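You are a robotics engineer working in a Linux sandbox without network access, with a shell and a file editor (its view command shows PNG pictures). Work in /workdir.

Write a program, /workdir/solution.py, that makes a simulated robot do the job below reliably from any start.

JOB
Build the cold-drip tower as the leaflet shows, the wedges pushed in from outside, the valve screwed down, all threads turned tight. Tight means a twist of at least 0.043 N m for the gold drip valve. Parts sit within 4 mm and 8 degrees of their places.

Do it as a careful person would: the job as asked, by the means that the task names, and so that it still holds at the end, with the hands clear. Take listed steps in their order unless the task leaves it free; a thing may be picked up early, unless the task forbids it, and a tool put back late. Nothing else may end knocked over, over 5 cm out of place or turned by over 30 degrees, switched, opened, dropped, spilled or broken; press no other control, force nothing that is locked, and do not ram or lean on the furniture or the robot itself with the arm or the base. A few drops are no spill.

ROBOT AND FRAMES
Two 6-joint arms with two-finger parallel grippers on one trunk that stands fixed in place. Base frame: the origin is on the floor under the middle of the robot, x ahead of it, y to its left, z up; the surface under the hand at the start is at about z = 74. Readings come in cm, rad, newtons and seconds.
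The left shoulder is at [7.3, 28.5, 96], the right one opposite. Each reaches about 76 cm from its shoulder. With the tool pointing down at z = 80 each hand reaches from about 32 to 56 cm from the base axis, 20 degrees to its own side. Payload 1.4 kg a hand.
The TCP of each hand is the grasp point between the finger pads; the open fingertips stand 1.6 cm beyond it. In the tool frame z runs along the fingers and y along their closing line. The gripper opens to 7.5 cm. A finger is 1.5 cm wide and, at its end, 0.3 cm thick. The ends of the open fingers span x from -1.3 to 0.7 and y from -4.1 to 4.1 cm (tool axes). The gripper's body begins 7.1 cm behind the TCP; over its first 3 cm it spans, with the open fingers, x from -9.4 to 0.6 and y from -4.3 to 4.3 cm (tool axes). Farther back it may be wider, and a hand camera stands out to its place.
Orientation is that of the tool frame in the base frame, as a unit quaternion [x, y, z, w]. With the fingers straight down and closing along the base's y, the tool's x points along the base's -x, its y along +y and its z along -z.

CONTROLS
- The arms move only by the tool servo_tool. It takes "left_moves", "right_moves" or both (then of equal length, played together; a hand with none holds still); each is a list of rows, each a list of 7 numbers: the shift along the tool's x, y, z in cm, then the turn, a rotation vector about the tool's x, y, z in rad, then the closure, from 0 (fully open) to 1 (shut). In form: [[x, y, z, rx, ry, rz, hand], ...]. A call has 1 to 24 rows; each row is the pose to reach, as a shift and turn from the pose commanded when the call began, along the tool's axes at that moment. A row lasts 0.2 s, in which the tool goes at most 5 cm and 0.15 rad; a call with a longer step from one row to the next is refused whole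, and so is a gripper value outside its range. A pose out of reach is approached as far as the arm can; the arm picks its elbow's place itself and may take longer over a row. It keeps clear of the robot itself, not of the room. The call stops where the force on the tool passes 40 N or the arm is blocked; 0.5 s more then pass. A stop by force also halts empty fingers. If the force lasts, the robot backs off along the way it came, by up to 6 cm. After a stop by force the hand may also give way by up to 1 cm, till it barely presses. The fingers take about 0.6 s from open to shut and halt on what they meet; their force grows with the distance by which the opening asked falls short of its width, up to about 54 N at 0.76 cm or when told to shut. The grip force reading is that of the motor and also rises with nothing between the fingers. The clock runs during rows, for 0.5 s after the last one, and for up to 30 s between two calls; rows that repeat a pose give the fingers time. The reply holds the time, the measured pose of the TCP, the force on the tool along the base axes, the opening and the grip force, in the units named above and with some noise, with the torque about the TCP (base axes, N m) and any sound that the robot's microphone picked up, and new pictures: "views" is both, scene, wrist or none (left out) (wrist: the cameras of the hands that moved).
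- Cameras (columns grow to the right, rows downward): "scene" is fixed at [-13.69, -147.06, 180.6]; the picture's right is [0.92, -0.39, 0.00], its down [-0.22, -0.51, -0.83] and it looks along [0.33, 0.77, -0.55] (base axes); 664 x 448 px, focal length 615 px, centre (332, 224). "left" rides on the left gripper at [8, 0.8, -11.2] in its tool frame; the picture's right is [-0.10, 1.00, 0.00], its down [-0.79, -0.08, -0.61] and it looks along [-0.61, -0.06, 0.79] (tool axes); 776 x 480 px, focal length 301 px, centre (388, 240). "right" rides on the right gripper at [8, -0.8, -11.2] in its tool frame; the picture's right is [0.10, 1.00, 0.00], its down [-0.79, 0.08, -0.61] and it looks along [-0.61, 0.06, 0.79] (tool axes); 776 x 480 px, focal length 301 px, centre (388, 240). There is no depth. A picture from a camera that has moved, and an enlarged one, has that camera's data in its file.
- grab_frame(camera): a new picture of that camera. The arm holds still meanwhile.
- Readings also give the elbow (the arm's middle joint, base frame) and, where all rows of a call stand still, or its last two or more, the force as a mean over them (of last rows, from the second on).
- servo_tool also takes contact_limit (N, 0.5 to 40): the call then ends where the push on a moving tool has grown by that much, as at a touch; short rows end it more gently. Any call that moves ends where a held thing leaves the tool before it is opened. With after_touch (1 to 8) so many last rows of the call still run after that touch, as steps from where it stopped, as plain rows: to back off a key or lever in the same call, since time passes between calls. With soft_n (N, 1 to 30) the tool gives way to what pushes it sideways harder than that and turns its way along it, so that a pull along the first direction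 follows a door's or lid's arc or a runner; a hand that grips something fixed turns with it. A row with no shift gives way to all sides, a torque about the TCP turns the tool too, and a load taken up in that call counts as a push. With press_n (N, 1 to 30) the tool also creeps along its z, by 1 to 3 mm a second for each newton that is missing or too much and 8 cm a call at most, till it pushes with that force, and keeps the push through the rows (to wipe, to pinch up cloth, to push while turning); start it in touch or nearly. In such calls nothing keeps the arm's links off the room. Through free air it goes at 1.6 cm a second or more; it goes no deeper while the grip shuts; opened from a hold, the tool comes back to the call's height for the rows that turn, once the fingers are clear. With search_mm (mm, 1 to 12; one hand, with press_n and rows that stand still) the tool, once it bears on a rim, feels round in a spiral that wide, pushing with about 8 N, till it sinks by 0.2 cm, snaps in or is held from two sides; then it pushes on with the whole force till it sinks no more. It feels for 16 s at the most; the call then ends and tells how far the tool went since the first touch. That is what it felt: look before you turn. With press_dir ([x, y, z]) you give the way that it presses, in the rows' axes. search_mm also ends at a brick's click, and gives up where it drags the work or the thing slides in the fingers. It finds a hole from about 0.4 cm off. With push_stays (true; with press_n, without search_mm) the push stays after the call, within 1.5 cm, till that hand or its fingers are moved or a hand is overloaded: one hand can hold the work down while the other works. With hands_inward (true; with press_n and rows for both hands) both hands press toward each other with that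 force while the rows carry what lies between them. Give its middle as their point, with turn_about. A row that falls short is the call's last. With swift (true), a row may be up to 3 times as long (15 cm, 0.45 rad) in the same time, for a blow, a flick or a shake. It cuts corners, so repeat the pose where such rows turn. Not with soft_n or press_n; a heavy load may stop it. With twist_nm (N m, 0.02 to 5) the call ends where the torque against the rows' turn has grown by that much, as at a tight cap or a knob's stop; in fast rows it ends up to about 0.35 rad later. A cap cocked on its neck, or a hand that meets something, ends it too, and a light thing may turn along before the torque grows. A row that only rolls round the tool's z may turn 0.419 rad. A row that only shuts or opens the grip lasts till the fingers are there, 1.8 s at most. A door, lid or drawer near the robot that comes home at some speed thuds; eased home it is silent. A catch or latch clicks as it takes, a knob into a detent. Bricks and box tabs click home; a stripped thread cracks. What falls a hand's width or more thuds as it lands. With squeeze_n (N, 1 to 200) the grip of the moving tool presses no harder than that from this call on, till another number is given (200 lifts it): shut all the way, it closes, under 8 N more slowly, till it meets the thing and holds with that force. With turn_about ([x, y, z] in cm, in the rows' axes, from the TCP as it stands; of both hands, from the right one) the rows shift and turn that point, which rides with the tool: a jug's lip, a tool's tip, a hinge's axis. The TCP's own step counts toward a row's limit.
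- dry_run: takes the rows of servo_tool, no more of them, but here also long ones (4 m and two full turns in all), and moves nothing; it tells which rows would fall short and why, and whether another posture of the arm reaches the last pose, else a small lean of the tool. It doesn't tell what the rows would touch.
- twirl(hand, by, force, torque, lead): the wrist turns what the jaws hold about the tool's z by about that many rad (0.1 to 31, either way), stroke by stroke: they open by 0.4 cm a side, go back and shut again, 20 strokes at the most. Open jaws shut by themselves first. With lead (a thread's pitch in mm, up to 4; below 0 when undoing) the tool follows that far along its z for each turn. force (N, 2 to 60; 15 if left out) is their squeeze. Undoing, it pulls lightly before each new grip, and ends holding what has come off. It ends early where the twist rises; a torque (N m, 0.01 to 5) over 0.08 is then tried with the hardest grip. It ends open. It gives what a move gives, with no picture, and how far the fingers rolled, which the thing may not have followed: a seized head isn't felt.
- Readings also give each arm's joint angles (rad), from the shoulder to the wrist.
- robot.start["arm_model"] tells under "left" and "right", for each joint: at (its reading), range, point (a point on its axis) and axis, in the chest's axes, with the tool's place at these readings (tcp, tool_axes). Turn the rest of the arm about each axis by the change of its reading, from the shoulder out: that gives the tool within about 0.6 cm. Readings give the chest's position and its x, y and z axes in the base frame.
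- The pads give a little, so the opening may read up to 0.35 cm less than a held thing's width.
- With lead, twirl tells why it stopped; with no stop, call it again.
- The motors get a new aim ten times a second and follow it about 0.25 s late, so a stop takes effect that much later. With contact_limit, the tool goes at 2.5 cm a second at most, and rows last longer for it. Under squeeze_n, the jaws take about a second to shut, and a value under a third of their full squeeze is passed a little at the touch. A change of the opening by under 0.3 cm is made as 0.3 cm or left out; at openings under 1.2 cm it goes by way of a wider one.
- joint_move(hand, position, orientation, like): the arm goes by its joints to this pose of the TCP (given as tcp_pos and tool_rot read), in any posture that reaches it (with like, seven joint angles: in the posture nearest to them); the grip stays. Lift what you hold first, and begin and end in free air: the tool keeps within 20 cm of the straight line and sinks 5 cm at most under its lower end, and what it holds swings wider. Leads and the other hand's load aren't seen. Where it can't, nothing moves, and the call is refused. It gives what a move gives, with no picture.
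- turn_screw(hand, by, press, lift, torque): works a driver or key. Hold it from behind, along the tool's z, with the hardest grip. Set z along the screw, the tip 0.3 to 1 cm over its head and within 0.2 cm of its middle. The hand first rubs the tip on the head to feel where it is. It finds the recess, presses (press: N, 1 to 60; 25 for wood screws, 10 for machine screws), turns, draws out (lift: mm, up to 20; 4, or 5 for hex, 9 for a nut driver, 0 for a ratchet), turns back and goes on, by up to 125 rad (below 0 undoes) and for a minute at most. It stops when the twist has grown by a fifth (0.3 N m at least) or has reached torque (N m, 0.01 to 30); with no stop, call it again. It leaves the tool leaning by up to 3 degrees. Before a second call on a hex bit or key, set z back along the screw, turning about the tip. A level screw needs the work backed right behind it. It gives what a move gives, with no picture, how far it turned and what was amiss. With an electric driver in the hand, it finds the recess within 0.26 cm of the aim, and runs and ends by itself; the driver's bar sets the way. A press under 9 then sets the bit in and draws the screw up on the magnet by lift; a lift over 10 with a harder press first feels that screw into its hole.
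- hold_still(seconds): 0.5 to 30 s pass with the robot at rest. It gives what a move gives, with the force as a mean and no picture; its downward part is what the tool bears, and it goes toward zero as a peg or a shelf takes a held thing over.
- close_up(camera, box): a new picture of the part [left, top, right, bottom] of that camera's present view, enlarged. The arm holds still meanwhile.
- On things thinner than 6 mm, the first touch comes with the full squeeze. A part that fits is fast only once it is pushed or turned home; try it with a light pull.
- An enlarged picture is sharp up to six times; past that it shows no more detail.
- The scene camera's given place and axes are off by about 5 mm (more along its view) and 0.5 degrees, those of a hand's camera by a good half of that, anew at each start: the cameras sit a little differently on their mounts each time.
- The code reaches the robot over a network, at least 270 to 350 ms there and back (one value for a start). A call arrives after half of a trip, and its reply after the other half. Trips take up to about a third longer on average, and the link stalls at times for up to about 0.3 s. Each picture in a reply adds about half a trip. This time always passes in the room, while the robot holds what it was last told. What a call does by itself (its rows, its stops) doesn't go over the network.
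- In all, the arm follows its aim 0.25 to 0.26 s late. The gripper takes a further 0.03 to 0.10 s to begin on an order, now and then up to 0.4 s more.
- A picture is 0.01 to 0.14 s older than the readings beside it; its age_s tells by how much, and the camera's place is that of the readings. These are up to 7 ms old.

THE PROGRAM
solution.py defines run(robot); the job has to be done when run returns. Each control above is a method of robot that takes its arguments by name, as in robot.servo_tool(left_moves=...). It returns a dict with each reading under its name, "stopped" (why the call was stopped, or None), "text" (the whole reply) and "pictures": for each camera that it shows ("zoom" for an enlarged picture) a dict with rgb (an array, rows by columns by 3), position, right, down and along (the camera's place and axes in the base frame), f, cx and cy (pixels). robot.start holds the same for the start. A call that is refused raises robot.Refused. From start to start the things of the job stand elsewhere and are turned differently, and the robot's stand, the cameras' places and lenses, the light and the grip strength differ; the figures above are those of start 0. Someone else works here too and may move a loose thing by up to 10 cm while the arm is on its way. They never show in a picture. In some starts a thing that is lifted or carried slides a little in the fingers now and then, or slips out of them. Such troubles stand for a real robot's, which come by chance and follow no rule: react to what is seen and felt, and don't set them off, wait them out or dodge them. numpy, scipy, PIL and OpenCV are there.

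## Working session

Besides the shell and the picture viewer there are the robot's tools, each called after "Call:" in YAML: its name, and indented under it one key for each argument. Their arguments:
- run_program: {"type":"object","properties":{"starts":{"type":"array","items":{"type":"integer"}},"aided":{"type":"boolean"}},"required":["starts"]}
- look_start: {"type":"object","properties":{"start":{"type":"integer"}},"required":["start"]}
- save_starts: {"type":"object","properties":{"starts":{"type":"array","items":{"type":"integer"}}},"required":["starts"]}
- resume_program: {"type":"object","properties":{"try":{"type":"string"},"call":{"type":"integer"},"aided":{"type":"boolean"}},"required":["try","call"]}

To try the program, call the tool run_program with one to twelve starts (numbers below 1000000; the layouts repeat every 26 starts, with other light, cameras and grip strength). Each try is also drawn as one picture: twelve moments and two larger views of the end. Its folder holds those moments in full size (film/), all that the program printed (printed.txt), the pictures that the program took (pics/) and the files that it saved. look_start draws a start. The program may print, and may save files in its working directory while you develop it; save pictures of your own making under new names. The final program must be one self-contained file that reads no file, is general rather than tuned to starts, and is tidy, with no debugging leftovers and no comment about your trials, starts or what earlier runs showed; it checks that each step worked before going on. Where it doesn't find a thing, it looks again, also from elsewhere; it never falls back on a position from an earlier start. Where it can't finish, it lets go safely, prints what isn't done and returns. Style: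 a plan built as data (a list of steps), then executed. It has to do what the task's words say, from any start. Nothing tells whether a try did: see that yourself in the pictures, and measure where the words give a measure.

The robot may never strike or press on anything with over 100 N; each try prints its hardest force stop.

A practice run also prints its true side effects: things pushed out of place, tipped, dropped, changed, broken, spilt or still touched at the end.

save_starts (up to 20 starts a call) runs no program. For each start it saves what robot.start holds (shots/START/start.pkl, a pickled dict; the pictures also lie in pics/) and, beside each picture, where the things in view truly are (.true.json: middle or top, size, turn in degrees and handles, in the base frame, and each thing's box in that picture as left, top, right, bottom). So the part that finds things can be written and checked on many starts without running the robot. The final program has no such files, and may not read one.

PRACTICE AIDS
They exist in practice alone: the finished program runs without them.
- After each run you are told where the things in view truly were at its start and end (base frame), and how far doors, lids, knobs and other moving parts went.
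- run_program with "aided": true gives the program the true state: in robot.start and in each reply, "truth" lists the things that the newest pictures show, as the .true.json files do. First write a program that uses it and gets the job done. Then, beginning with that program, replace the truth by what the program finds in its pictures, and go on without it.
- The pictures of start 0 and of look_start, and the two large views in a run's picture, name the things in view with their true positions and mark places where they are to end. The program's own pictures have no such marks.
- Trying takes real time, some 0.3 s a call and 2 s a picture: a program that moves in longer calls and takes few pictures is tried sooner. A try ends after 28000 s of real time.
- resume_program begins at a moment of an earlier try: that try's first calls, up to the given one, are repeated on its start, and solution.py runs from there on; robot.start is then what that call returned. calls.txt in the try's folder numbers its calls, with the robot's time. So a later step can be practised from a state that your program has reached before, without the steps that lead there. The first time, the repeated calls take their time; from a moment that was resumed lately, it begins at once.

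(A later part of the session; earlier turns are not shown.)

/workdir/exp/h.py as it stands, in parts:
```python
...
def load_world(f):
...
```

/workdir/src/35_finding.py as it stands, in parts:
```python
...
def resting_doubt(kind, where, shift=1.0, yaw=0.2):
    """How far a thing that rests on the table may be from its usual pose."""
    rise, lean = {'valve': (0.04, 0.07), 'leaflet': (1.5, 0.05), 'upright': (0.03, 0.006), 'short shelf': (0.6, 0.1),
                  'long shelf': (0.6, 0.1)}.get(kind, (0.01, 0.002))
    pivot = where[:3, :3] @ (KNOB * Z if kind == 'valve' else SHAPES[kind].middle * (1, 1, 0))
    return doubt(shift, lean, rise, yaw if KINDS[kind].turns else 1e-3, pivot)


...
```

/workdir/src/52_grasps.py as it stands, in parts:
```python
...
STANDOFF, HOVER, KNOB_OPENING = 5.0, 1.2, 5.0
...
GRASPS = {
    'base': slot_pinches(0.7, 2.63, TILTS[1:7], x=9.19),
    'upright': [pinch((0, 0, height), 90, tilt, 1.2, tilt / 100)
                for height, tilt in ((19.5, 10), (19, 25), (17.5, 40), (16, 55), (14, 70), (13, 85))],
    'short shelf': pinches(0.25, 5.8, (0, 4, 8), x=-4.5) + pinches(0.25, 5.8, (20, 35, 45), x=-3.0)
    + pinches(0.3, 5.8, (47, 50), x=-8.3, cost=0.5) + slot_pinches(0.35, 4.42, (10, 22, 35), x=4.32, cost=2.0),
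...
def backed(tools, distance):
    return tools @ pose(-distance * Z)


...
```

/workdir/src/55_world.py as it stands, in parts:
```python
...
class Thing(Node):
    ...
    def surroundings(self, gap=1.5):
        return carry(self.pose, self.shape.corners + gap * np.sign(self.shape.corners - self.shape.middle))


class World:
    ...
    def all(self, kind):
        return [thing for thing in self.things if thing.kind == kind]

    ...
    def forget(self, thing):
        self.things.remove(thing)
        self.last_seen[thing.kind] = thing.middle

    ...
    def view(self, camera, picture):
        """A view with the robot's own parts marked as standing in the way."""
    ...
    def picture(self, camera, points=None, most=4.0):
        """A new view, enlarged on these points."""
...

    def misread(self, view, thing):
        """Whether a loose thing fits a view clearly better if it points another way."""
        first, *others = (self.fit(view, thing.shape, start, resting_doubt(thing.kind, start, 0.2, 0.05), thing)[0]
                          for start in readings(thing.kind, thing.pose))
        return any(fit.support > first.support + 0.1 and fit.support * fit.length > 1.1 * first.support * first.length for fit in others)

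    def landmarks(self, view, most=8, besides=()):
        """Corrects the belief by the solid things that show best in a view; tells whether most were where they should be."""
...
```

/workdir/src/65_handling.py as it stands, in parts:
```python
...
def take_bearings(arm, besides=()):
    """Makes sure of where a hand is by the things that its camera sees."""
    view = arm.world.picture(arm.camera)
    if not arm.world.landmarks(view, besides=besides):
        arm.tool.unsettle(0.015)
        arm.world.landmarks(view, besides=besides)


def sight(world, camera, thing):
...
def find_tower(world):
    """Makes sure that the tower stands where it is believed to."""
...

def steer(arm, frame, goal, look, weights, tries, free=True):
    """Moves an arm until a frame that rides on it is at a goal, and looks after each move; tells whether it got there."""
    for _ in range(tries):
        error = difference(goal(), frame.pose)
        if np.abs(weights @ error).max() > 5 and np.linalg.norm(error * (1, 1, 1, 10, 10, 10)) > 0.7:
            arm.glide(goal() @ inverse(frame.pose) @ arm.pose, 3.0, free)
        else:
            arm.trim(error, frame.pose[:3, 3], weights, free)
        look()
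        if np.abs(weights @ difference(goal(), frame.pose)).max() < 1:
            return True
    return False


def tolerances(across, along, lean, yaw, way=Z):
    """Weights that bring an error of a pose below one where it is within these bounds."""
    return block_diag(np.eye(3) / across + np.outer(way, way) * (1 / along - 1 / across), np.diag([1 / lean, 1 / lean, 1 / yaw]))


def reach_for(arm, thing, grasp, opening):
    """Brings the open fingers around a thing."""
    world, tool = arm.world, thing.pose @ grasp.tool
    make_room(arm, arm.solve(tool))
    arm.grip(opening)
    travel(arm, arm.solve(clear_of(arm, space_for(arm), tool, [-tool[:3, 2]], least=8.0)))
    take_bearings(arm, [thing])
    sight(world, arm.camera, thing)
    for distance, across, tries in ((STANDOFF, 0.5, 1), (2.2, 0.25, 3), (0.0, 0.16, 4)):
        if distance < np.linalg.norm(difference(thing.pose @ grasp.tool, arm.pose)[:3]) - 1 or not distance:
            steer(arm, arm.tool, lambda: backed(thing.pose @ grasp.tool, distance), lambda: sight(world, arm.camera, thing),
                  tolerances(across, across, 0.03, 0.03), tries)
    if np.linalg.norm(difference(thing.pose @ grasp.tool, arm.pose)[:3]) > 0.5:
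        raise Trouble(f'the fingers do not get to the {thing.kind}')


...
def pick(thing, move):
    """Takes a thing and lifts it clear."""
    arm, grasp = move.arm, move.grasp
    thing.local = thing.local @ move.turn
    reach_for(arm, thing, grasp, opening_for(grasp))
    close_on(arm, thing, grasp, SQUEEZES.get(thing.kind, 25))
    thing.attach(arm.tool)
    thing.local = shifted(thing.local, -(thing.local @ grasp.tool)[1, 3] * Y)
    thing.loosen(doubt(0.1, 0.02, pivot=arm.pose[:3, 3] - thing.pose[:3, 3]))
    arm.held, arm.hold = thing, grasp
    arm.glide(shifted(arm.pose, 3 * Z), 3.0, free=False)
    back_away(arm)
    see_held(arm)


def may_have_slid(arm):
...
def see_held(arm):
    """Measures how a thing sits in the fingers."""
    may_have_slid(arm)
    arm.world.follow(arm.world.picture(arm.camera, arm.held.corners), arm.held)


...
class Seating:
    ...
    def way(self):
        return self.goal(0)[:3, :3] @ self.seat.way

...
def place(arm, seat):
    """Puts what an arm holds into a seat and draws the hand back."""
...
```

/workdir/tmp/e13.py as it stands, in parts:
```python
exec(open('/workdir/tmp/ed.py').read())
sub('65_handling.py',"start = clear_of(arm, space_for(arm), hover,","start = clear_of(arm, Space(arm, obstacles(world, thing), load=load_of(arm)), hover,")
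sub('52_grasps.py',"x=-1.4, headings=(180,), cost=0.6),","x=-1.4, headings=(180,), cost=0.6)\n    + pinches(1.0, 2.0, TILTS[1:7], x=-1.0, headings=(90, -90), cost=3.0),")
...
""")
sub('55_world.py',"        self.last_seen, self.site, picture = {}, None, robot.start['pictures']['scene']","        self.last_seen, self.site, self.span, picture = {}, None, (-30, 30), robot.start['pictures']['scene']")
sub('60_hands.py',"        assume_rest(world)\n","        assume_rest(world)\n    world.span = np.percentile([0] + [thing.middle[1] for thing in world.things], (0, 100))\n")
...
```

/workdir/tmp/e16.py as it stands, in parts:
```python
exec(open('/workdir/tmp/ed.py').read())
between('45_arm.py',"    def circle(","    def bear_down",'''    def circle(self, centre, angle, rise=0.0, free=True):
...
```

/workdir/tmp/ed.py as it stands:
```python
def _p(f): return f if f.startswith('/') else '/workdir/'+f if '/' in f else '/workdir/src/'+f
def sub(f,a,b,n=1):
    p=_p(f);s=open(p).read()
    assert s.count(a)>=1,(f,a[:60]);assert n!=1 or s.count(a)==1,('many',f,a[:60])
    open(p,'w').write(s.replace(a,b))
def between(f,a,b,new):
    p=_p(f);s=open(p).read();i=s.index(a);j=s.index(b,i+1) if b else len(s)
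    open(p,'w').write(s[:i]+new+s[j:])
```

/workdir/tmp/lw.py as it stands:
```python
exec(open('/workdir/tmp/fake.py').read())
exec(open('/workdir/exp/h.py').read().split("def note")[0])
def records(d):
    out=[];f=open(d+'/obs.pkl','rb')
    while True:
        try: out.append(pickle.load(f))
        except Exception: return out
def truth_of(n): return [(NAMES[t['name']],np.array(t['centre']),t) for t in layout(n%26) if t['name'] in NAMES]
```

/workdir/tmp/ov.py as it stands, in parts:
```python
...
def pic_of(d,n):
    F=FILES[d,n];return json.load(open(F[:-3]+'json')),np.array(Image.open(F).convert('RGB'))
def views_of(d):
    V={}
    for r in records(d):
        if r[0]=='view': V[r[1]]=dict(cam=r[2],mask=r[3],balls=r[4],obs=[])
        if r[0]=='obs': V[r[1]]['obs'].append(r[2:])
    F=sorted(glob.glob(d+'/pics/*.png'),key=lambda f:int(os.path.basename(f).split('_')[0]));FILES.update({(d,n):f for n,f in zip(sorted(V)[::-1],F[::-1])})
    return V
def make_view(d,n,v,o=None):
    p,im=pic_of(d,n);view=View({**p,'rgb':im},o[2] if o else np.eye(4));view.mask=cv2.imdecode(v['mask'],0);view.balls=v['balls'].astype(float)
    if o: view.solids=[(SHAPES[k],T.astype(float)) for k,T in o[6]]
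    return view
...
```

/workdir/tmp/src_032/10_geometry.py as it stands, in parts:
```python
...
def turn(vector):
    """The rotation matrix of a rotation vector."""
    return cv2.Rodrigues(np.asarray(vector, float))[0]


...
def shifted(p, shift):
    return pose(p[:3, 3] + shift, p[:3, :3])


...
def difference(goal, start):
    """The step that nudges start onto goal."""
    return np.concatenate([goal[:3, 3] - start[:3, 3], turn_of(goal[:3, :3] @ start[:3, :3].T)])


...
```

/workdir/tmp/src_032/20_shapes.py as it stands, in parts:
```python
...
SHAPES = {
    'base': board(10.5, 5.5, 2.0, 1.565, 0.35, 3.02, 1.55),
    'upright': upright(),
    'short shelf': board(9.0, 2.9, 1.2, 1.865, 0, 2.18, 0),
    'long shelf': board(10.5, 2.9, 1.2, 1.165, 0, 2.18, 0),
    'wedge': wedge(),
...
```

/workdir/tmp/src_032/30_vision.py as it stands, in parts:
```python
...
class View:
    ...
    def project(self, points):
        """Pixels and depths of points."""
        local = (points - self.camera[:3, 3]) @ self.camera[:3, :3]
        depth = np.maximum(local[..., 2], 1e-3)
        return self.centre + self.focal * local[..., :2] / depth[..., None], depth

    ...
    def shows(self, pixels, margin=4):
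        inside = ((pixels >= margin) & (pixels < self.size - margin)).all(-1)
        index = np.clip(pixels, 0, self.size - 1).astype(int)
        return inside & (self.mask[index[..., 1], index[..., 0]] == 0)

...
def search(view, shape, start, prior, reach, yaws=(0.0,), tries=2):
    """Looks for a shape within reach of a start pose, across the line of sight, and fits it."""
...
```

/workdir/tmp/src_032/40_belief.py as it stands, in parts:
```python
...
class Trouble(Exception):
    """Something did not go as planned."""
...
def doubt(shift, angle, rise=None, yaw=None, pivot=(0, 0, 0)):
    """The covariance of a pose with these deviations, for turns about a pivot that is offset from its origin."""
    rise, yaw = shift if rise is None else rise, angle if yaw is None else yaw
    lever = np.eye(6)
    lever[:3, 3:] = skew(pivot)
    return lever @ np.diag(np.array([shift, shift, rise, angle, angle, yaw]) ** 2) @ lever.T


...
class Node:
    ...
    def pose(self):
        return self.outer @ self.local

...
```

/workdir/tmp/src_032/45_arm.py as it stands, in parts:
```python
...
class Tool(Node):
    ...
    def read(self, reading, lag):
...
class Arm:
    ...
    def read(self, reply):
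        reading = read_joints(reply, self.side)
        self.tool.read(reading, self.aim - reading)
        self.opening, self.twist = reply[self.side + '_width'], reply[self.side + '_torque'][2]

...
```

```bash
cd /workdir && sed -n 1,30p tmp/ov.py; sed -n 75,213p src/30_vision.py
```

```text
"""ov.py RUN n1 n2 ... : overlays of the fits made on the pictures of these calls (green seen, red not, yellow out of sight)"""
exec(open('/workdir/tmp/lw.py').read())
FILES={}
def pic_of(d,n):
    F=FILES[d,n];return json.load(open(F[:-3]+'json')),np.array(Image.open(F).convert('RGB'))
def views_of(d):
    V={}
    for r in records(d):
        if r[0]=='view': V[r[1]]=dict(cam=r[2],mask=r[3],balls=r[4],obs=[])
        if r[0]=='obs': V[r[1]]['obs'].append(r[2:])
    F=sorted(glob.glob(d+'/pics/*.png'),key=lambda f:int(os.path.basename(f).split('_')[0]));FILES.update({(d,n):f for n,f in zip(sorted(V)[::-1],F[::-1])})
    return V
def make_view(d,n,v,o=None):
    p,im=pic_of(d,n);view=View({**p,'rgb':im},o[2] if o else np.eye(4));view.mask=cv2.imdecode(v['mask'],0);view.balls=v['balls'].astype(float)
    if o: view.solids=[(SHAPES[k],T.astype(float)) for k,T in o[6]]
    return view
def overlay(d,n,v,width=520):
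    view=make_view(d,n,v);im=view.rgb.astype(float);im=(np.clip(im/np.percentile(im,99.5),0,1)**.7*255).astype(np.uint8);s=width/im.shape[1];im=cv2.resize(im,None,fx=s,fy=s,interpolation=cv2.INTER_AREA)
    for o in {o[0]+str(np.round(o[3][:2,3]/3)):o for o in v['obs']}.values():
        view=make_view(d,n,v,o);T=o[4][0];P=view.project(carry(T,view.edges(SHAPES[o[0]],T,gap=6/s)[0]))[0]
        for u in P: cv2.circle(im,tuple((((u+.5)*s-.5)*16).astype(int).tolist()),12,{True:(0,255,0),False:(255,0,0),None:(255,255,0)}[o[1]],-1,cv2.LINE_AA,4)
    cv2.putText(im,'%d %s '%(n,v['cam'])+' '.join('%s%d'%(o[0][:3],o[4][2]*100) for o in v['obs'][:5]),(3,12),0,.42,(255,255,0),1,cv2.LINE_AA);return im
if __name__=='__main__':
    d=glob.glob('/workdir/runs/*'+sys.argv[1])[0];V=views_of(d);N=[min(V,key=lambda k:abs(k-int(n))) for n in sys.argv[2:]]
    sheet([overlay(d,n,V[n],776 if len(N)<3 else 600 if len(N)<5 else 480) for n in N],2 if len(N)<5 else 3)
        return points[keep], tangents[keep], keep.sum() * stride * shape.SPACING

    def whole_length(self, shape, where):
        """The length of the edges that would show with nothing in the way."""
        eye = carry(inverse(where), self.camera[:3, 3])
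        points = np.vstack([shape.points, shape.outline(eye)[0]])[::7]
        return (~shape.hides(points, eye)).sum() * 7 * shape.SPACING

    def cover(self, points, mask):
        """Marks the hull of points in a mask."""
        pixels, depth = self.project(points)
        if depth.min() > 0.5:
            cv2.fillConvexPoly(mask, cv2.convexHull(np.clip(pixels, -2e4, 2e4).astype(np.int32)), 1)

    def normals(self, shape, where, points, tangents):
        """Pixels of edge points, the edges' normals in the picture, and how far the points move along these
        for a nudge and for a likely error of the shape's size along each axis."""
        outer = carry(where, points)
        pixels, depth = self.project(outer)
        along = unit(self.project(outer + 0.01 * tangents @ where[:3, :3].T)[0] - pixels)
        normal = along[:, ::-1] * (-1, 1)
        flat = (pixels - self.centre) / self.focal
        pull = np.column_stack([normal, -(normal * flat).sum(1)]) @ self.camera[:3, :3].T * (self.focal / depth)[:, None]
        swelling = pull @ where[:3, :3] * np.sign(points - shape.middle)
        if shape.round:
            swelling[:, :2] = (pull @ where[:3, :3] * unit(points * (1, 1, 0))).sum(1, keepdims=True) * (1, 0)
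        return pixels, normal, np.hstack([pull, cross(outer - where[:3, 3], pull), swelling * (0.02 + 0.2 * depth / self.focal)[:, None]])

    def steps(self, pixels, normal, reach, scale):
        """How sharply the colour changes across each edge, pixel by pixel within reach of it."""
        across = np.arange(-reach - 2, reach + 3)[None, :, None] * normal[:, None] + pixels[:, None] / scale
        along = (normal[:, ::-1] * (-1.5, 1.5))[:, None]
        places = np.vstack([across - along, across, across + along]).astype(np.float32)
        colours = cv2.remap(self.level(scale), places, None, cv2.INTER_LINEAR, borderMode=cv2.BORDER_REPLICATE)
        colours = colours.reshape(3, len(pixels), -1, 3).mean(0)
        return np.sqrt(((colours[:, 2:] - colours[:, :-2]) ** 2).mean(2)) / 2


def nearest_edges(steps, spread):
    """For each row of steps, the offset and the strength of the likeliest edge."""
    middle, before, after = steps[:, 1:-1], steps[:, :-2], steps[:, 2:]
    offsets = np.arange(middle.shape[1]) - middle.shape[1] // 2
    peaks = (middle >= before) & (middle > after)
    merit = peaks * np.maximum(middle - 0.5, 0) / (middle + 4) * np.exp(-0.5 * (offsets / spread) ** 2)
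    rows, best = np.arange(len(steps)), merit.argmax(1)
    a, b, c = before[rows, best], middle[rows, best], after[rows, best]
    return offsets[best] + np.clip(0.5 * (a - c) / np.minimum(a - 2 * b + c, -1e-6), -0.5, 0.5), b * (merit[rows, best] > 0)


def rivals(spots, normal, points, tangents, reach, blur):
    """Which edge points were matched to the same spot in the picture as a point of another edge, far behind or before it."""
    i, j = cKDTree(spots).query_pairs(np.hypot(reach, blur), output_type='ndarray').T
    same = (np.abs(((spots[i] - spots[j]) * normal[i]).sum(1)) < blur) & (np.abs((normal[i] * normal[j]).sum(1)) > 0.97)
    same &= np.linalg.norm(cross(points[i] - points[j], tangents[i]), axis=1) > 0.7
    return np.isin(np.arange(len(spots)), [i[same], j[same]])


def size_aside(information):
    """The information about a pose that is left if the shape's size is in doubt."""
    return information[:6, :6] - information[:6, 6:] @ np.linalg.solve(information[6:, 6:] + np.eye(3), information[6:, :6])


def fit_pose(view, shape, start, prior, slack=0.3, centre=None):
    """Fits a shape to a view from a start that is within slack of the truth.

    prior is the information about the pose, which holds around centre (the start if left out)."""
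    where, centre, prior = start, start if centre is None else centre, block_diag(prior, np.eye(3))
    pixels_per_cm = view.focal / np.linalg.norm(carry(start, shape.middle) - view.camera[:3, 3])
    spread = max(slack * pixels_per_cm, 2.0)
    for spread in np.geomspace(spread, 1.3, 3 + int(2 * np.log2(spread / 1.3))):
        scale = 2 ** int(np.clip(np.log2(spread / 2.5), 0, 3))
        points, tangents, length = view.edges(shape, where, gap=max(4.0, 2.0 * scale))
        if len(points) < 10:
            return Fit(start, np.zeros((6, 6)), 0.0, 0.0, 0.0)
        pixels, normal, slope = view.normals(shape, where, points, tangents)
        offset, strength = nearest_edges(view.steps(pixels, normal, int(2 * spread / scale) + 1, scale), spread / scale)
        offset, step = offset * scale, np.zeros(9)
        trust = np.minimum(strength / 3, 1) * min(1.0, 25 / len(points)) / ((0.35 * spread) ** 2 + (0.025 * pixels_per_cm) ** 2)
        spots, apart = pixels + normal * offset[:, None], length / len(points)
        trust *= ~rivals(spots, normal, points, tangents, apart * pixels_per_cm, 1.2 * scale)
        away = np.pad(difference(centre, where), (0, 3))
        for width in (1.5, 0.8, 0.5, 0.5):
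            weight = trust / (1 + ((offset - slope @ step) / (width * spread)) ** 2) ** 2
            information = slope.T @ (slope * weight[:, None])
            step = np.linalg.solve(information + prior, slope.T @ (weight * offset) + prior @ away)
        where = nudged(where, step[:6])
    found = (np.abs(offset - slope @ step) < max(1.0, 0.035 * pixels_per_cm)) & (strength > max(1.0, 3 * view.grain))
    spots = np.where(found[:, None], spots, pixels)
    weight = 1 / (cdist(spots, spots) <= 0.55 * apart * pixels_per_cm).sum(1)
    share = (len(points) >= 20) * length / view.whole_length(shape, where)
    return Fit(where, size_aside(information), weight @ found / weight.sum(), weight.sum() * apart, share)


def edge_maps(view, scale):
    """For eight directions of an edge's normal, how strong such an edge is at or near each pixel."""
    key = 'edges', scale
    if key not in view.levels:
        image = view.level(scale)
        gx, gy = cv2.Sobel(image, cv2.CV_32F, 1, 0) / 8, cv2.Sobel(image, cv2.CV_32F, 0, 1) / 8
        xx, xy, yy = (cv2.GaussianBlur(cv2.transform(p, np.full((1, 3), 1 / 3)), (0, 0), 0.7) for p in (gx * gx, gx * gy, gy * gy))
        maps = []
        for a in np.arange(8) * np.pi / 8:
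            contrast = np.sqrt(np.maximum((xx - yy) * np.float32(np.cos(2 * a)) + xy * np.float32(2 * np.sin(2 * a)) - 0.7 * (xx + yy), 0) / 0.3)
            maps.append(cv2.GaussianBlur(contrast / (contrast + 2), (0, 0), 0.8))
        view.levels[key] = (np.array(maps) * 255).astype(np.uint8)
    return view.levels[key]


def match(view, shape, where, shifts, scale):
    """How well the shape's edges meet the picture's, for each shift of its pose."""
    points, tangents, _ = view.edges(shape, where, gap=3.0 * scale, most=90)
    if len(points) < 10:
        return np.zeros(len(shifts))
    normal = view.normals(shape, where, points, tangents)[1]
    bins = np.round(np.arctan2(normal[:, 1], normal[:, 0]) * 8 / np.pi).astype(int) % 8
    maps = edge_maps(view, scale)
    index = view.project(carry(where, points)[None] + shifts[:, None])[0] / scale + 0.5
    columns, rows = (np.clip(index[..., i], 0, maps.shape[2 - i] - 1).astype(int) for i in (0, 1))
    inside = (index > 0).all(2) & (index < maps.shape[:0:-1]).all(2)
    return np.where(inside, maps[bins, rows, columns], 50).mean(1) / 255


def search(view, shape, start, prior, reach, yaws=(0.0,), tries=2):
    """Looks for a shape within reach of a start pose, across the line of sight, and fits it."""
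    ray = carry(start, shape.middle) - view.camera[:3, 3]
    pixel = np.linalg.norm(ray) / view.focal
    scale = 2 ** int(np.clip(np.log2(reach / pixel / 7), 0, np.clip(np.log2(shape.radius / pixel / 12), 0, 3)))
    sideways = unit(cross(ray, Z) + 1e-3 * X)
    onward = cross(Z, sideways) / max(abs(unit(ray)[2]), 0.4) if abs(unit(ray)[2]) > 0.3 else unit(cross(sideways, ray))
    grid = np.arange(-int(reach / pixel / scale), int(reach / pixel / scale) + 1, max(1, int(reach / pixel / scale / 14))) * pixel * scale
    shifts = (grid[:, None, None] * sideways + grid[None, :, None] * onward).reshape(-1, 3)
    starts = [about(carry(start, shape.middle), Z * yaw) @ start for yaw in yaws]
    scores = np.array([match(view, shape, s, shifts, scale) for s in starts])
    fits = []
    for _ in range(tries):
        i, j = np.unravel_index(scores.argmax(), scores.shape)
        fits.append(fit_pose(view, shape, shifted(starts[i], shifts[j]), prior, 2.0 * pixel * scale, start))
        scores[max(i - 1, 0):i + 2, np.linalg.norm(shifts - shifts[j], axis=1) < 3 * pixel * scale] = 0
    return max(fits, key=lambda f: f.support)
```

```bash
cd /workdir && cat > tmp/r_roll.py <<'E'
exec(open('/workdir/tmp/ov.py').read().split("if __name__")[0])
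import collections
R=collections.defaultdict(list);rng=np.random.default_rng(0)
def test(v,S,T,others):
    v.solids=others;cov=resting_doubt('lid',T,0.25,0.03)+doubt(0.01,0.004,rise=.2);prior=np.linalg.inv(cov+1e-8*np.eye(6))
    return search(v,S,T,prior,0.8)
inv={id(s):k for k,s in SHAPES.items()}
for run in ('033_start12','033_start8','032_start7','032_start13','032_start15'):
    d='/workdir/runs/'+run;V=views_of(d);W=sorted(glob.glob(d+'/w_*'));last=int(os.path.basename(W[0])[2:6]);w=load_world(W[0]);c=0
    for n in sorted(V):
        try: f=pic_of(d,n)[0]['f']
        except Exception: continue
        if V[n]['cam']=='scene':
            f0=w.scene.lens['f']
            if not(n<last and 2.5<f/f0<3.1) or c>8: continue
            c+=1;v=make_view(d,n,V[n]);v.camera=w.scene.pose;sol=[(t.shape,t.pose) for t in w.things]
        elif n>last and f<320 and V[n]['obs'] and rng.random()<.5:
            v=make_view(d,n,V[n],V[n]['obs'][-1]);sol=list(v.solids)
        else: continue
        for S,T in sol:
            k=inv[id(S)]
            if k not in GRASPS or T[2,3]>75 or k=='base': continue
            dist=np.linalg.norm(T[:3,3]-v.camera[:3,3])
            if V[n]['cam']!='scene' and dist>55: continue
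            oth=[o for o in sol if o[1] is not T];f=test(v,S,T,oth)
            if f.share>.3:
                g='clear' if S.clear else k if k in('basket','wedge','collar','spreader') else 'other';R[V[n]['cam']=='scene',g,1].append(f.support)
                T2=shifted(T,7*turn(Z*rng.uniform(0,7))@X)
                if min(np.linalg.norm(o[1][:2,3]-T2[:2,3]) for o in sol)>5:
                    f=test(v,S,T2,sol)
                    if f.share>.3:R[V[n]['cam']=='scene',g,0].append(f.support)
for k in sorted(R): print(k,len(R[k]),np.percentile(R[k],(0,3,10,25,50,75,90,97,100)).round(2))
E
time python3 tmp/r_roll.py
```

```text
(False, 'basket', 0) 12 [0.   0.04 0.14 0.16 0.3  0.36 0.4  0.56 0.63]
(False, 'basket', 1) 20 [0.58 0.59 0.64 0.7  0.76 0.81 0.91 0.93 0.94]
(False, 'clear', 0) 15 [0.   0.03 0.07 0.12 0.14 0.24 0.27 0.4  0.48]
(False, 'clear', 1) 21 [0.52 0.52 0.53 0.59 0.65 0.67 0.72 0.74 0.74]
(False, 'collar', 0) 4 [0.01 0.01 0.02 0.04 0.1  0.17 0.19 0.2  0.2 ]
(False, 'collar', 1) 7 [0.73 0.75 0.77 0.82 0.85 0.95 0.98 0.99 1.  ]
(False, 'other', 0) 59 [0.   0.   0.02 0.11 0.2  0.29 0.37 0.44 0.59]
(False, 'other', 1) 89 [0.17 0.46 0.73 0.81 0.88 0.93 0.98 1.   1.  ]
(False, 'spreader', 0) 9 [0.   0.   0.   0.05 0.13 0.26 0.34 0.48 0.54]
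(False, 'spreader', 1) 11 [0.58 0.62 0.71 0.79 0.83 0.96 0.96 0.97 0.97]
(False, 'wedge', 0) 10 [0.   0.   0.   0.   0.02 0.24 0.29 0.3  0.31]
(False, 'wedge', 1) 25 [0.68 0.68 0.71 0.81 0.92 0.96 0.98 0.99 0.99]
(True, 'basket', 0) 1 [0.02 0.02 0.02 0.02 0.02 0.02 0.02 0.02 0.02]
(True, 'basket', 1) 1 [0.85 0.85 0.85 0.85 0.85 0.85 0.85 0.85 0.85]
(True, 'clear', 0) 2 [0.09 0.09 0.1  0.12 0.14 0.16 0.18 0.19 0.19]
(True, 'clear', 1) 5 [0.66 0.67 0.68 0.7  0.73 0.76 0.78 0.79 0.8 ]
(True, 'collar', 0) 1 [0.02 0.02 0.02 0.02 0.02 0.02 0.02 0.02 0.02]
(True, 'collar', 1) 2 [0.79 0.79 0.8  0.83 0.87 0.91 0.93 0.94 0.95]
(True, 'other', 0) 13 [0.   0.   0.01 0.01 0.06 0.11 0.24 0.32 0.35]
(True, 'other', 1) 19 [0.6  0.63 0.73 0.8  0.83 0.87 0.94 0.96 0.96]
(True, 'spreader', 0) 1 [0. 0. 0. 0. 0. 0. 0. 0. 0.]
(True, 'spreader', 1) 2 [0.76 0.76 0.76 0.77 0.78 0.79 0.8  0.8  0.8 ]
(True, 'wedge', 0) 3 [0. 0. 0. 0. 0. 0. 0. 0. 0.]
(True, 'wedge', 1) 5 [0.88 0.88 0.88 0.9  0.94 0.95 0.96 0.96 0.96]
real	0m37.309s
user	0m33.626s
sys	0m1.374s
```

```bash
cd /workdir && python3 - <<'E'
exec(open('/workdir/tmp/ed.py').read())
sub('55_world.py','''    def misread(self, view, thing):''','''    def evidence(self, view, thing):
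        """How much of a thing's outline a view shows where it should be, or -1 if it shows too little of that place."""
        slope = thing.slope(thing.pose[:3, 3]) - view.source.slope(thing.pose[:3, 3])
        fit = self.fit(view, thing.shape, thing.pose, slope @ self.belief.covariance @ slope.T + doubt(0.25, 0.005, yaw=0.03), thing)[0]
        return fit.support if fit.share > 0.3 else -1.0

    def misread(self, view, thing):''')
sub('65_handling.py','''    """Makes sure of where a hand is by the things that its camera sees."""''','''    """Makes sure of where a hand is by the things that its camera sees; gives that view."""''')
sub('65_handling.py','''        arm.world.landmarks(view, besides=besides)


def sight''','''        arm.world.landmarks(view, besides=besides)
    return view


def sight''')
sub('65_handling.py','''def steer(arm,''','''def roll_call(world, view, part):
    """Makes sure that the things around a part are where they were; one that was moved may now be in the hand's way."""
    views, base = [view], world.placed.get('base')
    for thing in world.things:
        missed_in_vain = np.linalg.norm(thing.middle - world.last_seen.get(thing.kind, 0)) < 1.5
        if thing is part or thing.parent or thing.kind in ('leaflet', 'rest') or missed_in_vain or not thing.certain:
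            continue
        if np.linalg.norm((thing.middle - part.middle)[:2]) < 38:
            best = max(world.evidence(view, thing) for view in views)
            if best < 0.48 and not any(view.shows(view.project(thing.corners)[0]).all() for view in views[1:]):
                views.append(world.picture(world.scene, thing.surroundings(), 3.0))
                best = max(best, world.evidence(views[-1], thing))
            if 0 <= best < 0.42 and thing is base:
                find_tower(world)
            elif 0 <= best < 0.42:
                world.forget(thing)
                raise Trouble(f'the {thing.kind} has been moved')


def steer(arm,''')
sub('65_handling.py','''    take_bearings(arm, [thing])
    sight(world, arm.camera, thing)
    for distance, across, tries in ((STANDOFF, 0.5, 1), (2.2, 0.25, 3), (0.0, 0.16, 4)):
        if distance < np.linalg.norm(difference(thing.pose @ grasp.tool, arm.pose)[:3]) - 1 or not distance:
            steer(arm, arm.tool, lambda: backed(thing.pose @ grasp.tool, distance), lambda: sight(world, arm.camera, thing),
                  tolerances(across, across, 0.03, 0.03), tries)
    if np.linalg.norm(difference(thing.pose @ grasp.tool, arm.pose)[:3]) > 0.5:
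        raise Trouble(f'the fingers do not get to the {thing.kind}')
''','''    roll_call(world, take_bearings(arm, [thing]), thing)
    sight(world, arm.camera, thing)
    for distance, across, tries, most in ((STANDOFF, 0.5, 1, 2.0), (2.2, 0.25, 3, 0.55), (0.0, 0.16, 4, 0.5)):
        if distance < np.linalg.norm(difference(thing.pose @ grasp.tool, arm.pose)[:3]) - 1 or not distance:
            steer(arm, arm.tool, lambda: backed(thing.pose @ grasp.tool, distance), lambda: sight(world, arm.camera, thing),
                  tolerances(across, across, 0.03, 0.03), tries)
            if np.linalg.norm(difference(backed(thing.pose @ grasp.tool, distance), arm.pose)[:3]) > most:
                raise Trouble(f'the fingers do not get to the {thing.kind}')
''')
sub('65_handling.py','''        see_held(arm)
        take_bearings(arm, [thing])
''','''        see_held(arm)
        roll_call(world, take_bearings(arm, [thing]), thing)
''')
E
grep -n "def attach" -A14 src/40_belief.py; grep -v "steer" runs/033_start8/log.txt | sed -n 14,200p | cut -c1-170 | grep -v "SNAP\|STEP"
```

```text
94:    def attach(self, parent):
95-        """From now on the frame rides with another parent."""
96-        here = self.pose
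97-        slope = self.slope(here[:3, 3]) - (parent.slope(here[:3, 3]) if parent else 0)
98-        self.parent = parent
99-        self.local = inverse(self.outer) @ here
100-        self.belief.replace(self.part, np.kron(np.eye(2), self.outer[:3, :3]).T @ slope, 0)
101-
102-    def put(self, parent, where, covariance):
103-        """Forgets the frame's past and sets it at a pose in the room."""
104-        self.parent = parent
105-        self.local = inverse(self.outer) @ where
106-        self.belief.replace(self.part, np.zeros((6, len(self.belief.covariance))), 0)
107-        self.loosen(covariance)
 164  225.6 PICK wedge right cost 1.36 tilt 30 [42.76  5.62 74.88]
 180  258.5   held [-1.21  0.23  0.08 -4.4  14.52  4.71] w 1.54
 180  258.5 PLACE the table
 185  264.8   cams [[28.0, -31.0, 84.0]]
 191  275.2   DROP wedge True gate 0.3 out 0.07 [1.3 0.5]  r:wed100
 194  280.3   check [ 1.   1.2 -0.3  5.8 -6.9  8. ]  r:wed95
 194  280.3 PICK dish right cost 0.57 tilt 30 [35.88 -5.07 74.74]
 207  303.4   held [-1.13  0.05 -0.28 -4.17 -3.24  0.5 ] w 5.63
 207  303.4 PLACE the table
 212  312.2   cams [[30.0, -25.0, 89.0]]
 220  326.1   DROP dish True gate 0.3 out 0.07 [ 0.7 -2.2]  r:dis40! r:dis41! r:dis39!
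 223  331.0 TROUBLE the dish is not to be seen in its place
 223  331.0   check [ 0.  -1.6 -0.6 -3.2 -4.9 -2.1]  r:dis45! r:dis44! r:dis44!
 235  342.5   searched right [ 27. -20.  92.] missing ['dish'] unsure [('dish', [37.0, -36.0])]
 246  342.5   searched scene [ 15.  -6. 222.] missing ['dish'] unsure [('dish', [37.0, -36.0])]
 246  342.5 PICK base left cost 0.55 tilt 38 [60.17  5.73 75.  ]
 262  386.5   held [ 0.56 -0.25  0.61  1.32  4.1  -2.71] w 2.62
 262  386.5 PLACE the table
 268  397.1   cams [[29.0, 12.0, 84.0]]
 274  407.7   DROP base True gate 0.3 out 0.15 [ 1.4 -0.9]  l:bas92
 277  412.7   check [-1.2  1.1 -1.7  2.9  7.   2.3]  l:bas91
 278  414.6 PICK upright left cost 0.87 tilt 70 [72.34 31.97 86.29]
 294  442.9   held [ 0.51 -0.77 -1.71  2.47  4.94 -4.75] w 1.15
 294  442.9 PLACE first upright
 304  461.1   cams [[31.0, 13.0, 89.0], [17.0, -22.0, 95.0]]
 313  472.9   DROP upright True gate 1.6 out 1.42 [ 0.3 -0.8]  l:bas- l:upr98 r:bas94 r:upr87
 320  482.5   check [-0.3  0.  -0.1 -2.5 -1.3  0.4] :bas- l:upr100 r:bas95 r:upr95
 321  485.1 PICK upright left cost 0.87 tilt 70 [72.44 41.02 86.31]
 335  510.4   held [-1.51 -1.24  0.15  2.46 -1.48 -8.1 ] w 1.15
 335  510.4 PLACE second upright
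 344  523.8   cams [[44.0, 18.0, 89.0], [27.0, -13.0, 103.0]]
 359  542.5   DROP upright True gate 1.6 out 1.27 [-0.3 -0.6] 8 r:upr92 l:bas- l:upr99 r:bas89 r:upr96
 366  551.8   check [-0.5 -0.1 -0.2  1.5 -1.6  0.6] :bas- l:upr100 r:bas90 r:upr98
 367  554.4 PICK dish right cost 2.12 tilt 15 [ 36.8  -35.81  74.74]
 386  589.1   held [-0.13  0.01 -0.3  -1.89 -1.38  2.47] w 5.63
 386  589.1 PLACE dish
 397  612.1   cams [[40.0, 4.0, 101.0], [23.0, 27.0, 87.0]]
 410  631.7   DROP dish True gate 0.45 out 0.17 [1. 1.]  r:bas92 r:dis89 l:bas85 l:dis80
 415  640.7   check [ 1.7 -0.2  0.1  5.2  0.9 15.8] bas58 r:dis100 l:bas88 l:dis85
 416  643.2 PICK carafe right cost 1.15 tilt 28 [ 39.03 -45.15  77.1 ]
 429  667.3   held [-0.34 -0.16  0.05  3.54  2.26 -1.91] w 4.83
 429  667.3 PLACE carafe
 438  682.3   cams [[40.0, 3.0, 110.0], [25.0, 11.0, 94.0]]
 451  703.6   DROP carafe True gate 1.1 out 0.67 [ 1.8 -0.1]  r:dis85 r:car88 l:dis88 l:car87
 458  713.6   check [ 0.5  1.3  0.1  9.8 -0.9  4. ] :dis96 r:car96 l:dis89 l:car81
 459  716.3 PICK collar right cost 1.09 tilt 28 [ 50.22 -28.18  74.98]
 479  754.6   held [ 0.37 -0.1  -1.38  5.16  8.59  3.27] w 4.62
 479  754.6 PLACE collar
 490  781.4   cams [[40.0, 3.0, 106.0], [25.0, 11.0, 94.0]]
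 502  798.3   DROP collar True gate 0.8 out 0.57 [0.8 0.1]  r:car- r:col96 l:car94 l:col84
 512  811.3   check [ 0.5 -0.1  0.3  2.1  4.8  7.4] :car- r:col100 l:car93 l:col81
 513  814.0 PICK short shelf left cost 0.94 tilt 20 [35.72 30.48 75.8 ]
 528  847.2   held [-0.91 -0.39  1.06  3.67 -1.89  2.39] w 5.77
 528  847.2 PLACE the table
 535  862.6   cams [[46.0, 20.0, 87.0]]
 543  875.3   DROP short shelf True gate 0.3 out 0.16 [ 1.9 -0.1]  l:sho88
 546  880.3   check [ 1.7  0.2 -1.   0.8  1.9  2. ]  l:sho98
 546  880.3 PICK short shelf left cost 4.8 tilt 50 [57.83 11.98 74.7 ]
 560  906.6   held [ 0.41  0.09  0.31 -0.5   4.28 -7.28] w 5.74
 560  906.6 PLACE short shelf
 574  930.4   cams [[19.0, -5.0, 104.0], [54.0, -20.0, 115.0]]
 594  950.2   DROP short shelf True gate 12.6 out 12.28 [ 1.  -0.2] 75 r:upr- r:sho81 r:upr- r:upr91 r:sho89
 614  969.4   DROP short shelf False gate 9.5 out 9.58 [0.5 0.1] 79 r:upr- r:sho88 r:upr- r:upr88 r:sho92
 629  983.8   DROP short shelf False gate 9.5 out 9.68 [ 0.4 -0.4] 75 r:upr- r:sho89 r:upr- r:upr90 r:sho92
 674 1027.5   DROP short shelf True gate 9.5 out 9.05 [ 2.  -0.6] 73 r:upr- r:sho85 r:upr- r:upr90 r:sho83
 701 1057.7   check [ 0.1 -0.3 -2.4  1.7  8.2  3.2] r:sho95 r:upr- r:upr93 r:sho98
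 702 1061.6 PICK brewing glass right cost 1.99 tilt 15 [ 32.8  -29.4   76.65]
 718 1094.2   held [-1.06 -0.11 -0.13  3.59  0.04 -2.13] w 5.53
 718 1094.2 PLACE brewing glass
 727 1108.7   cams [[38.0, 6.0, 108.0], [33.0, 26.0, 96.0]]
 748 1138.1   DROP brewing glass True gate 2.6 out 1.7 [2.1 1.9]  r:sho85 r:bre70 l:sho81 l:bre47
 755 1148.7   check [ 2.   1.  -0.3  8.4  3.9 -6. ] :sho59 r:bre74 l:sho77 l:bre59
 756 1151.6 PICK basket right cost 0.64 tilt 30 [ 60.19 -17.25  76.35]
 778 1189.1   held [ 0.31 -0.44 -1.   15.34 -0.34 -6.27] w 5.42
 778 1189.1 PLACE basket
 788 1204.5   cams [[29.0, -4.0, 103.0], [23.0, 15.0, 93.0]]
 797 1216.4   DROP basket True gate 3.84 out 3.34 [2.2 0.7]  r:bre- r:bas71 l:bre58 l:bas60
 806 1228.0   DROP basket True gate 1.04 out 0.39 [0.3 0.3]  r:bre- r:bas- l:bre61 l:bas66
 819 1245.2   check [-0.6  0.4 -0.3 -3.6 -2.8  3.7] bas37! r:bas48 l:bre44 l:bas58
 820 1248.1 PICK spreader right cost 1.81 tilt 30 [ 50.58 -39.34  75.  ]
 834 1273.3   held [-0.6  -0.11 -0.33  1.64  8.19 -0.46] w 1.5
 834 1273.3 PLACE spreader
 845 1296.5   cams [[31.0, -7.0, 101.0], [26.0, 18.0, 97.0]]
 854 1308.1   DROP spreader True gate 0.65 out 0.27 [-0.   0.9]  r:bas57 r:spr92 l:bas61 l:spr83
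 862 1320.3   check [-0.1  0.4  0.1  3.5  4.   4.1] :bas69 r:spr87 l:bas59 l:spr93
 863 1323.0 PICK long shelf left cost 0.38 tilt 45 [47.9  33.47 75.79]
 878 1352.6   held [-1.09 -0.19 -0.42 -1.95 -3.72  0.8 ] w 5.71
 878 1352.6 PLACE long shelf
 893 1380.0   cams [[27.0, -3.0, 105.0], [54.0, -20.0, 115.0]]
 948 1432.9   DROP long shelf False gate 3.1 out 3.73 [0.1 0.6] 60 r:upr- r:lon83 r:upr- r:upr91 r:lon89
 998 1479.9   DROP long shelf False gate 3.1 out 3.82 [-1.2  0.7] 61 r:upr- r:lon85 r:upr- r:upr91 r:lon91
1048 1528.1   DROP long shelf False gate 3.1 out 3.81 [-2.9  1.8] 63 r:upr- r:lon85 r:upr- r:upr97 r:lon91
1098 1575.8   DROP long shelf False gate 3.1 out 3.5 [ 3. -2.] 95 r:upr- r:lon84 r:upr- r:upr91 r:lon91
1138 1613.6   DROP long shelf True gate 3.1 out 2.85 [ 0.7 -1.3] 82 r:upr- r:lon86 r:upr- r:upr93 r:lon92
1184 1660.1   DROP long shelf False gate 3.1 out 3.07 [ 0.6 -0.6] 98 r:upr- r:lon87 r:upr- r:upr97 r:lon92
1234 1706.7   DROP long shelf False gate 3.1 out 3.16 [ 0.3 -1.4] 00 r:upr- r:lon86 r:upr- r:upr95 r:lon92
1259 1730.0   DROP long shelf False gate 3.1 out 3.11 [ 0.6 -0.6] 00 r:upr- r:lon85 r:upr- r:upr99 r:lon92
1259 1730.0 TROUBLE the long shelf does not go into its place
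1262 1739.4 PLACE long shelf
1272 1741.6   cams [[27.0, -2.0, 102.0], [54.0, -22.0, 116.0]]
1322 1793.7   DROP long shelf True gate 3.1 out 2.9 [ 0.7 -1.1] 91 r:upr- r:lon90 r:upr- r:upr90 r:lon92
1382 1861.6   DROP long shelf True gate 3.1 out 2.45 [ 0.3 -0.5] 97 r:upr- r:lon67 r:upr- r:upr99 r:lon59
1432 1912.9   DROP long shelf True gate 3.1 out 2.8 [-0.2 -0.9] 97 r:upr- r:lon80 r:upr- r:upr93 r:lon84
1475 1955.9   DROP long shelf False gate 3.1 out 3.01 [0.3 0.9] 94 r:upr- r:lon85 r:upr- r:upr85 r:lon89
1490 1970.5   DROP long shelf True gate 3.1 out 2.88 [-0.2 -0.5] 00 r:upr- r:lon80 r:upr- r:upr88 r:lon91
1542 2024.7   DROP long shelf False gate 3.1 out 3.3 [-0.9 -1.4] 98 r:upr- r:lon84 r:upr- r:upr95 r:lon90
1562 2043.2   DROP long shelf False gate 3.1 out 3.25 [-1.1  2.6] 97 r:upr- r:lon83 r:upr- r:upr95 r:lon90
1577 2056.8   DROP long shelf False gate 3.1 out 3.24 [-0.2 -1. ] 94 r:upr- r:lon84 r:upr- r:upr95 r:lon90
1577 2056.8 TROUBLE the long shelf does not go into its place
1578 2061.5 PLACE long shelf
1578 2061.5 TROUBLE the long shelf cannot go into its place as it is held
1578 2061.5 PLACE the table
1578 2061.5 TROUBLE the long shelf cannot go into its place as it is held
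1578 2061.5 PLACE long shelf
1578 2061.5 TROUBLE the long shelf cannot go into its place as it is held
1578 2061.5 PLACE the table
1578 2061.5 TROUBLE the long shelf cannot go into its place as it is held
1578 2061.5 PLACE long shelf
1578 2061.5 TROUBLE the long shelf cannot go into its place as it is held
1578 2061.5 PLACE the table
1578 2061.5 TROUBLE the long shelf cannot go into its place as it is held
1579 2067.2 PLACE the table
1579 2067.2 TROUBLE the long shelf cannot go into its place as it is held
1579 2067.2 PLACE the table
1579 2067.2 TROUBLE the long shelf cannot go into its place as it is held
1579 2067.2 PLACE the table
1579 2067.2 TROUBLE the long shelf cannot go into its place as it is held
1579 2067.2 PLACE the table
1579 2067.2 TROUBLE the long shelf cannot go into its place as it is held
1579 2067.2 PLACE the table
1579 2067.2 TROUBLE the long shelf cannot go into its place as it is held
```

```bash
cd /workdir && awk '$1>=878 && $1<=1060' runs/033_start8/log.txt | cut -c1-175 | head -24; python3 tmp/ov.py 033_start8 945 946 947 948; grep -n "long shelf\|'upright'" src/20_shapes.py src/52_grasps.py | cut -c1-220
```

```text
 878 1352.6   held [-1.09 -0.19 -0.42 -1.95 -3.72  0.8 ] w 5.71
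 878 1352.6 PLACE long shelf
 893 1380.0   cams [[27.0, -3.0, 105.0], [54.0, -20.0, 115.0]]
 898 1385.8   steer l long shelf z25.61 [ 1.8 -1.8  0.5] [ -4 -10  21] x0.7 F [1.3, -0.8, 2.7] w 5.71 2 l:upr- l:upr- l:lon96 r:upr62 r:upr84 r:lon80 r:upr- r:upr86 r:lon88
 903 1390.6   steer l long shelf z24.45 [ 2.  -0.1 -1.2] [-5 -2 13] x2.2 F [7.0, -6.3, 3.1] w 5.71 91 l:upr- l:upr- l:lon96 r:upr59 r:upr- r:lon85 r:upr- r:upr91 r:lon92
 908 1395.2   steer l long shelf z24.57 [ 1.9 -1.1 -2.7] [-2  9  3] x1.9 F [-0.8, 0.9, 2.3] w 5.71 93 l:upr- l:upr- l:lon95 r:upr54 r:upr- r:lon84 r:upr- r:upr86 r:lon91
 913 1399.7   steer l long shelf z24.65 [ 0.4  1.4 -3.4] [-2 17 16] x1.7 F [-5.2, 10.0, -2.6] w 5.71 96 l:upr- l:upr- l:lon95 r:upr57 r:upr- r:lon83 r:upr- r:upr91 r:lon92
 918 1404.5   steer l long shelf z24.44 [-1.6  1.4 -1.6] [ 3  4 -1] x1.9 F [-5.5, 6.4, -2.3] w 5.71  l:upr- l:lon96 r:upr66 r:upr- r:lon83 r:upr- r:upr39! r:upr95 r:lon90
 923 1409.2   steer l long shelf z24.44 [-1.3  1.5 -1.9] [ 5  3 -6] x1.8 F [6.1, -8.8, 3.0] w 5.71 93 l:upr- l:upr- l:lon95 r:upr64 r:upr- r:lon84 r:upr- r:upr92 r:lon92
 928 1413.9   steer l long shelf z24.43 [-0.3  0.5 -2.1] [4 1 3] x1.1 F [4.1, -8.3, 3.8] w 5.71 91 l:upr- l:upr- l:lon97 r:upr58 r:upr- r:lon85 r:upr- r:upr89 r:lon92
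 933 1418.5   steer l long shelf z24.43 [-0.2  0.5 -2.3] [7 2 4] x1.1 F [-0.8, 1.7, 2.1] w 5.71 92 l:upr- l:upr- l:lon96 r:upr58 r:upr- r:lon84 r:upr- r:upr90 r:lon91
 938 1423.0   steer l long shelf z24.43 [-0.2  0.4 -2.4] [9 1 3] x1.2 F [-0.1, -0.7, 3.4] w 5.71 92 l:upr- l:upr- l:lon96 r:upr58 r:upr- r:lon84 r:upr- r:upr90 r:lon91
 948 1432.9   DROP long shelf False gate 3.1 out 3.73 [0.1 0.6] 60 r:upr- r:lon83 r:upr- r:upr91 r:lon89
 953 1437.4   steer l long shelf z24.44 [-0.4  0.3 -2.9] [13  1 -5] x1.4 F [0.1, -0.3, 3.6] w 5.71 92 l:upr- l:upr- l:lon95 r:upr58 r:upr- r:lon86 r:upr- r:upr91 r:lon92
 958 1442.2   steer l long shelf z24.41 [-0.2  0.  -2.6] [ 5 -4 -2] x1.3 F [-4.0, 5.6, 1.6] w 5.71 93 l:upr- l:upr- l:lon95 r:upr59 r:upr- r:lon85 r:upr- r:upr90 r:lon91
 963 1446.7   steer l long shelf z24.41 [-0.4  0.2 -2.8] [ 6 -3 -3] x1.4 F [-0.3, -0.9, 3.8] w 5.71 92 l:upr- l:upr- l:lon95 r:upr60 r:upr- r:lon87 r:upr- r:upr89 r:lon93
 968 1451.4   steer l long shelf z24.39 [-0.4 -0.1 -2.7] [ 1 -5 -3] x1.3 F [-2.1, 1.3, 3.0] w 5.71 93 l:upr- l:upr- l:lon95 r:upr60 r:upr- r:lon85 r:upr- r:upr92 r:lon92
 973 1456.0   steer l long shelf z24.39 [-0.5  0.1 -2.7] [ 1 -5 -5] x1.4 F [-4.4, 5.9, 0.2] w 5.71 92 l:upr- l:upr- l:lon95 r:upr62 r:upr- r:lon85 r:upr- r:upr90 r:lon91
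 978 1460.8   steer l long shelf z24.42 [-1.2  0.7 -3.2] [ 6 -1  0] x1.6 F [5.7, -9.0, 4.0] w 5.71 92 l:upr- l:upr- l:lon94 r:upr59 r:upr- r:lon85 r:upr- r:upr90 r:lon91
 983 1465.5   steer l long shelf z24.40 [-1.1  0.7 -3.1] [ 8 -2  1] x1.5 F [4.9, -7.6, 5.7] w 5.71 90 l:upr- l:upr- l:lon95 r:upr59 r:upr- r:lon85 r:upr- r:upr89 r:lon91
 988 1470.2   steer l long shelf z24.40 [-1.1  0.7 -3.2] [12 -1 -2] x1.6 F [4.1, -6.8, 4.2] w 5.71 92 l:upr- l:upr- l:lon95 r:upr58 r:upr- r:lon86 r:upr- r:upr89 r:lon92
 998 1479.9   DROP long shelf False gate 3.1 out 3.82 [-1.2  0.7] 61 r:upr- r:lon85 r:upr- r:upr91 r:lon91
1003 1484.6   steer l long shelf z24.41 [-1.   2.  -3.5] [10 -1 -5] x2.3 F [-1.0, -1.1, 3.0] w 5.71 86 l:upr- l:upr- l:lon93 r:upr61 r:upr- r:lon85 r:upr- r:upr89 r:lon92
1008 1489.5   steer l long shelf z24.41 [-1.1  1.7 -3.7] [14  3 -5] x2.0 F [5.5, -8.3, 4.6] w 5.71 87 l:upr- l:upr- l:lon95 r:upr60 r:upr- r:lon86 r:upr- r:upr88 r:lon91
src/20_shapes.py:190:    'upright': upright(),
src/20_shapes.py:192:    'long shelf': board(10.5, 2.9, 1.2, 1.165, 0, 2.18, 0),
src/52_grasps.py:30:    'upright': [pinch((0, 0, height), 90, tilt, 1.2, tilt / 100)
src/52_grasps.py:34:    'long shelf': pinches(0.25, 5.8, TILTS[:7]) + pinches(0.25, 5.8, TILTS[1:7], x=-3.5, cost=0.3)
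src/52_grasps.py:49:SQUEEZES = {'base': 60, 'upright': 35, 'short shelf': 45, 'long shelf': 45}
src/52_grasps.py:153:    Seat('first upright', 'upright', ('base',), pose((-SLOT_AT, 0, 0.4)), ((1.6, 0.07),)),
src/52_grasps.py:154:    Seat('second upright', 'upright', ('base',), pose((SLOT_AT, 0, 0.4)), ((1.6, 0.07),)),
src/52_grasps.py:162:    Seat('long shelf', 'long shelf', UPRIGHTS, pose(UPPER_SHOULDER * Z), ((3.1, 0.09),)),
src/52_grasps.py:163:    Seat('first wedge', 'wedge', ('long shelf', 'first upright'), flat_pose(-0.6, 0, 0, 1.28), ((2.4, 0.07),), -X, 1.0),
src/52_grasps.py:164:    Seat('second wedge', 'wedge', ('long shelf', 'second upright'), flat_pose(0.6, 0, np.pi, 1.28), ((2.4, 0.07),), -X, 1.0),
src/52_grasps.py:165:    Seat('blue glass', 'blue glass', ('long shelf',), pose(-1.4 * Z), ((2.6, 0.15),)),
```

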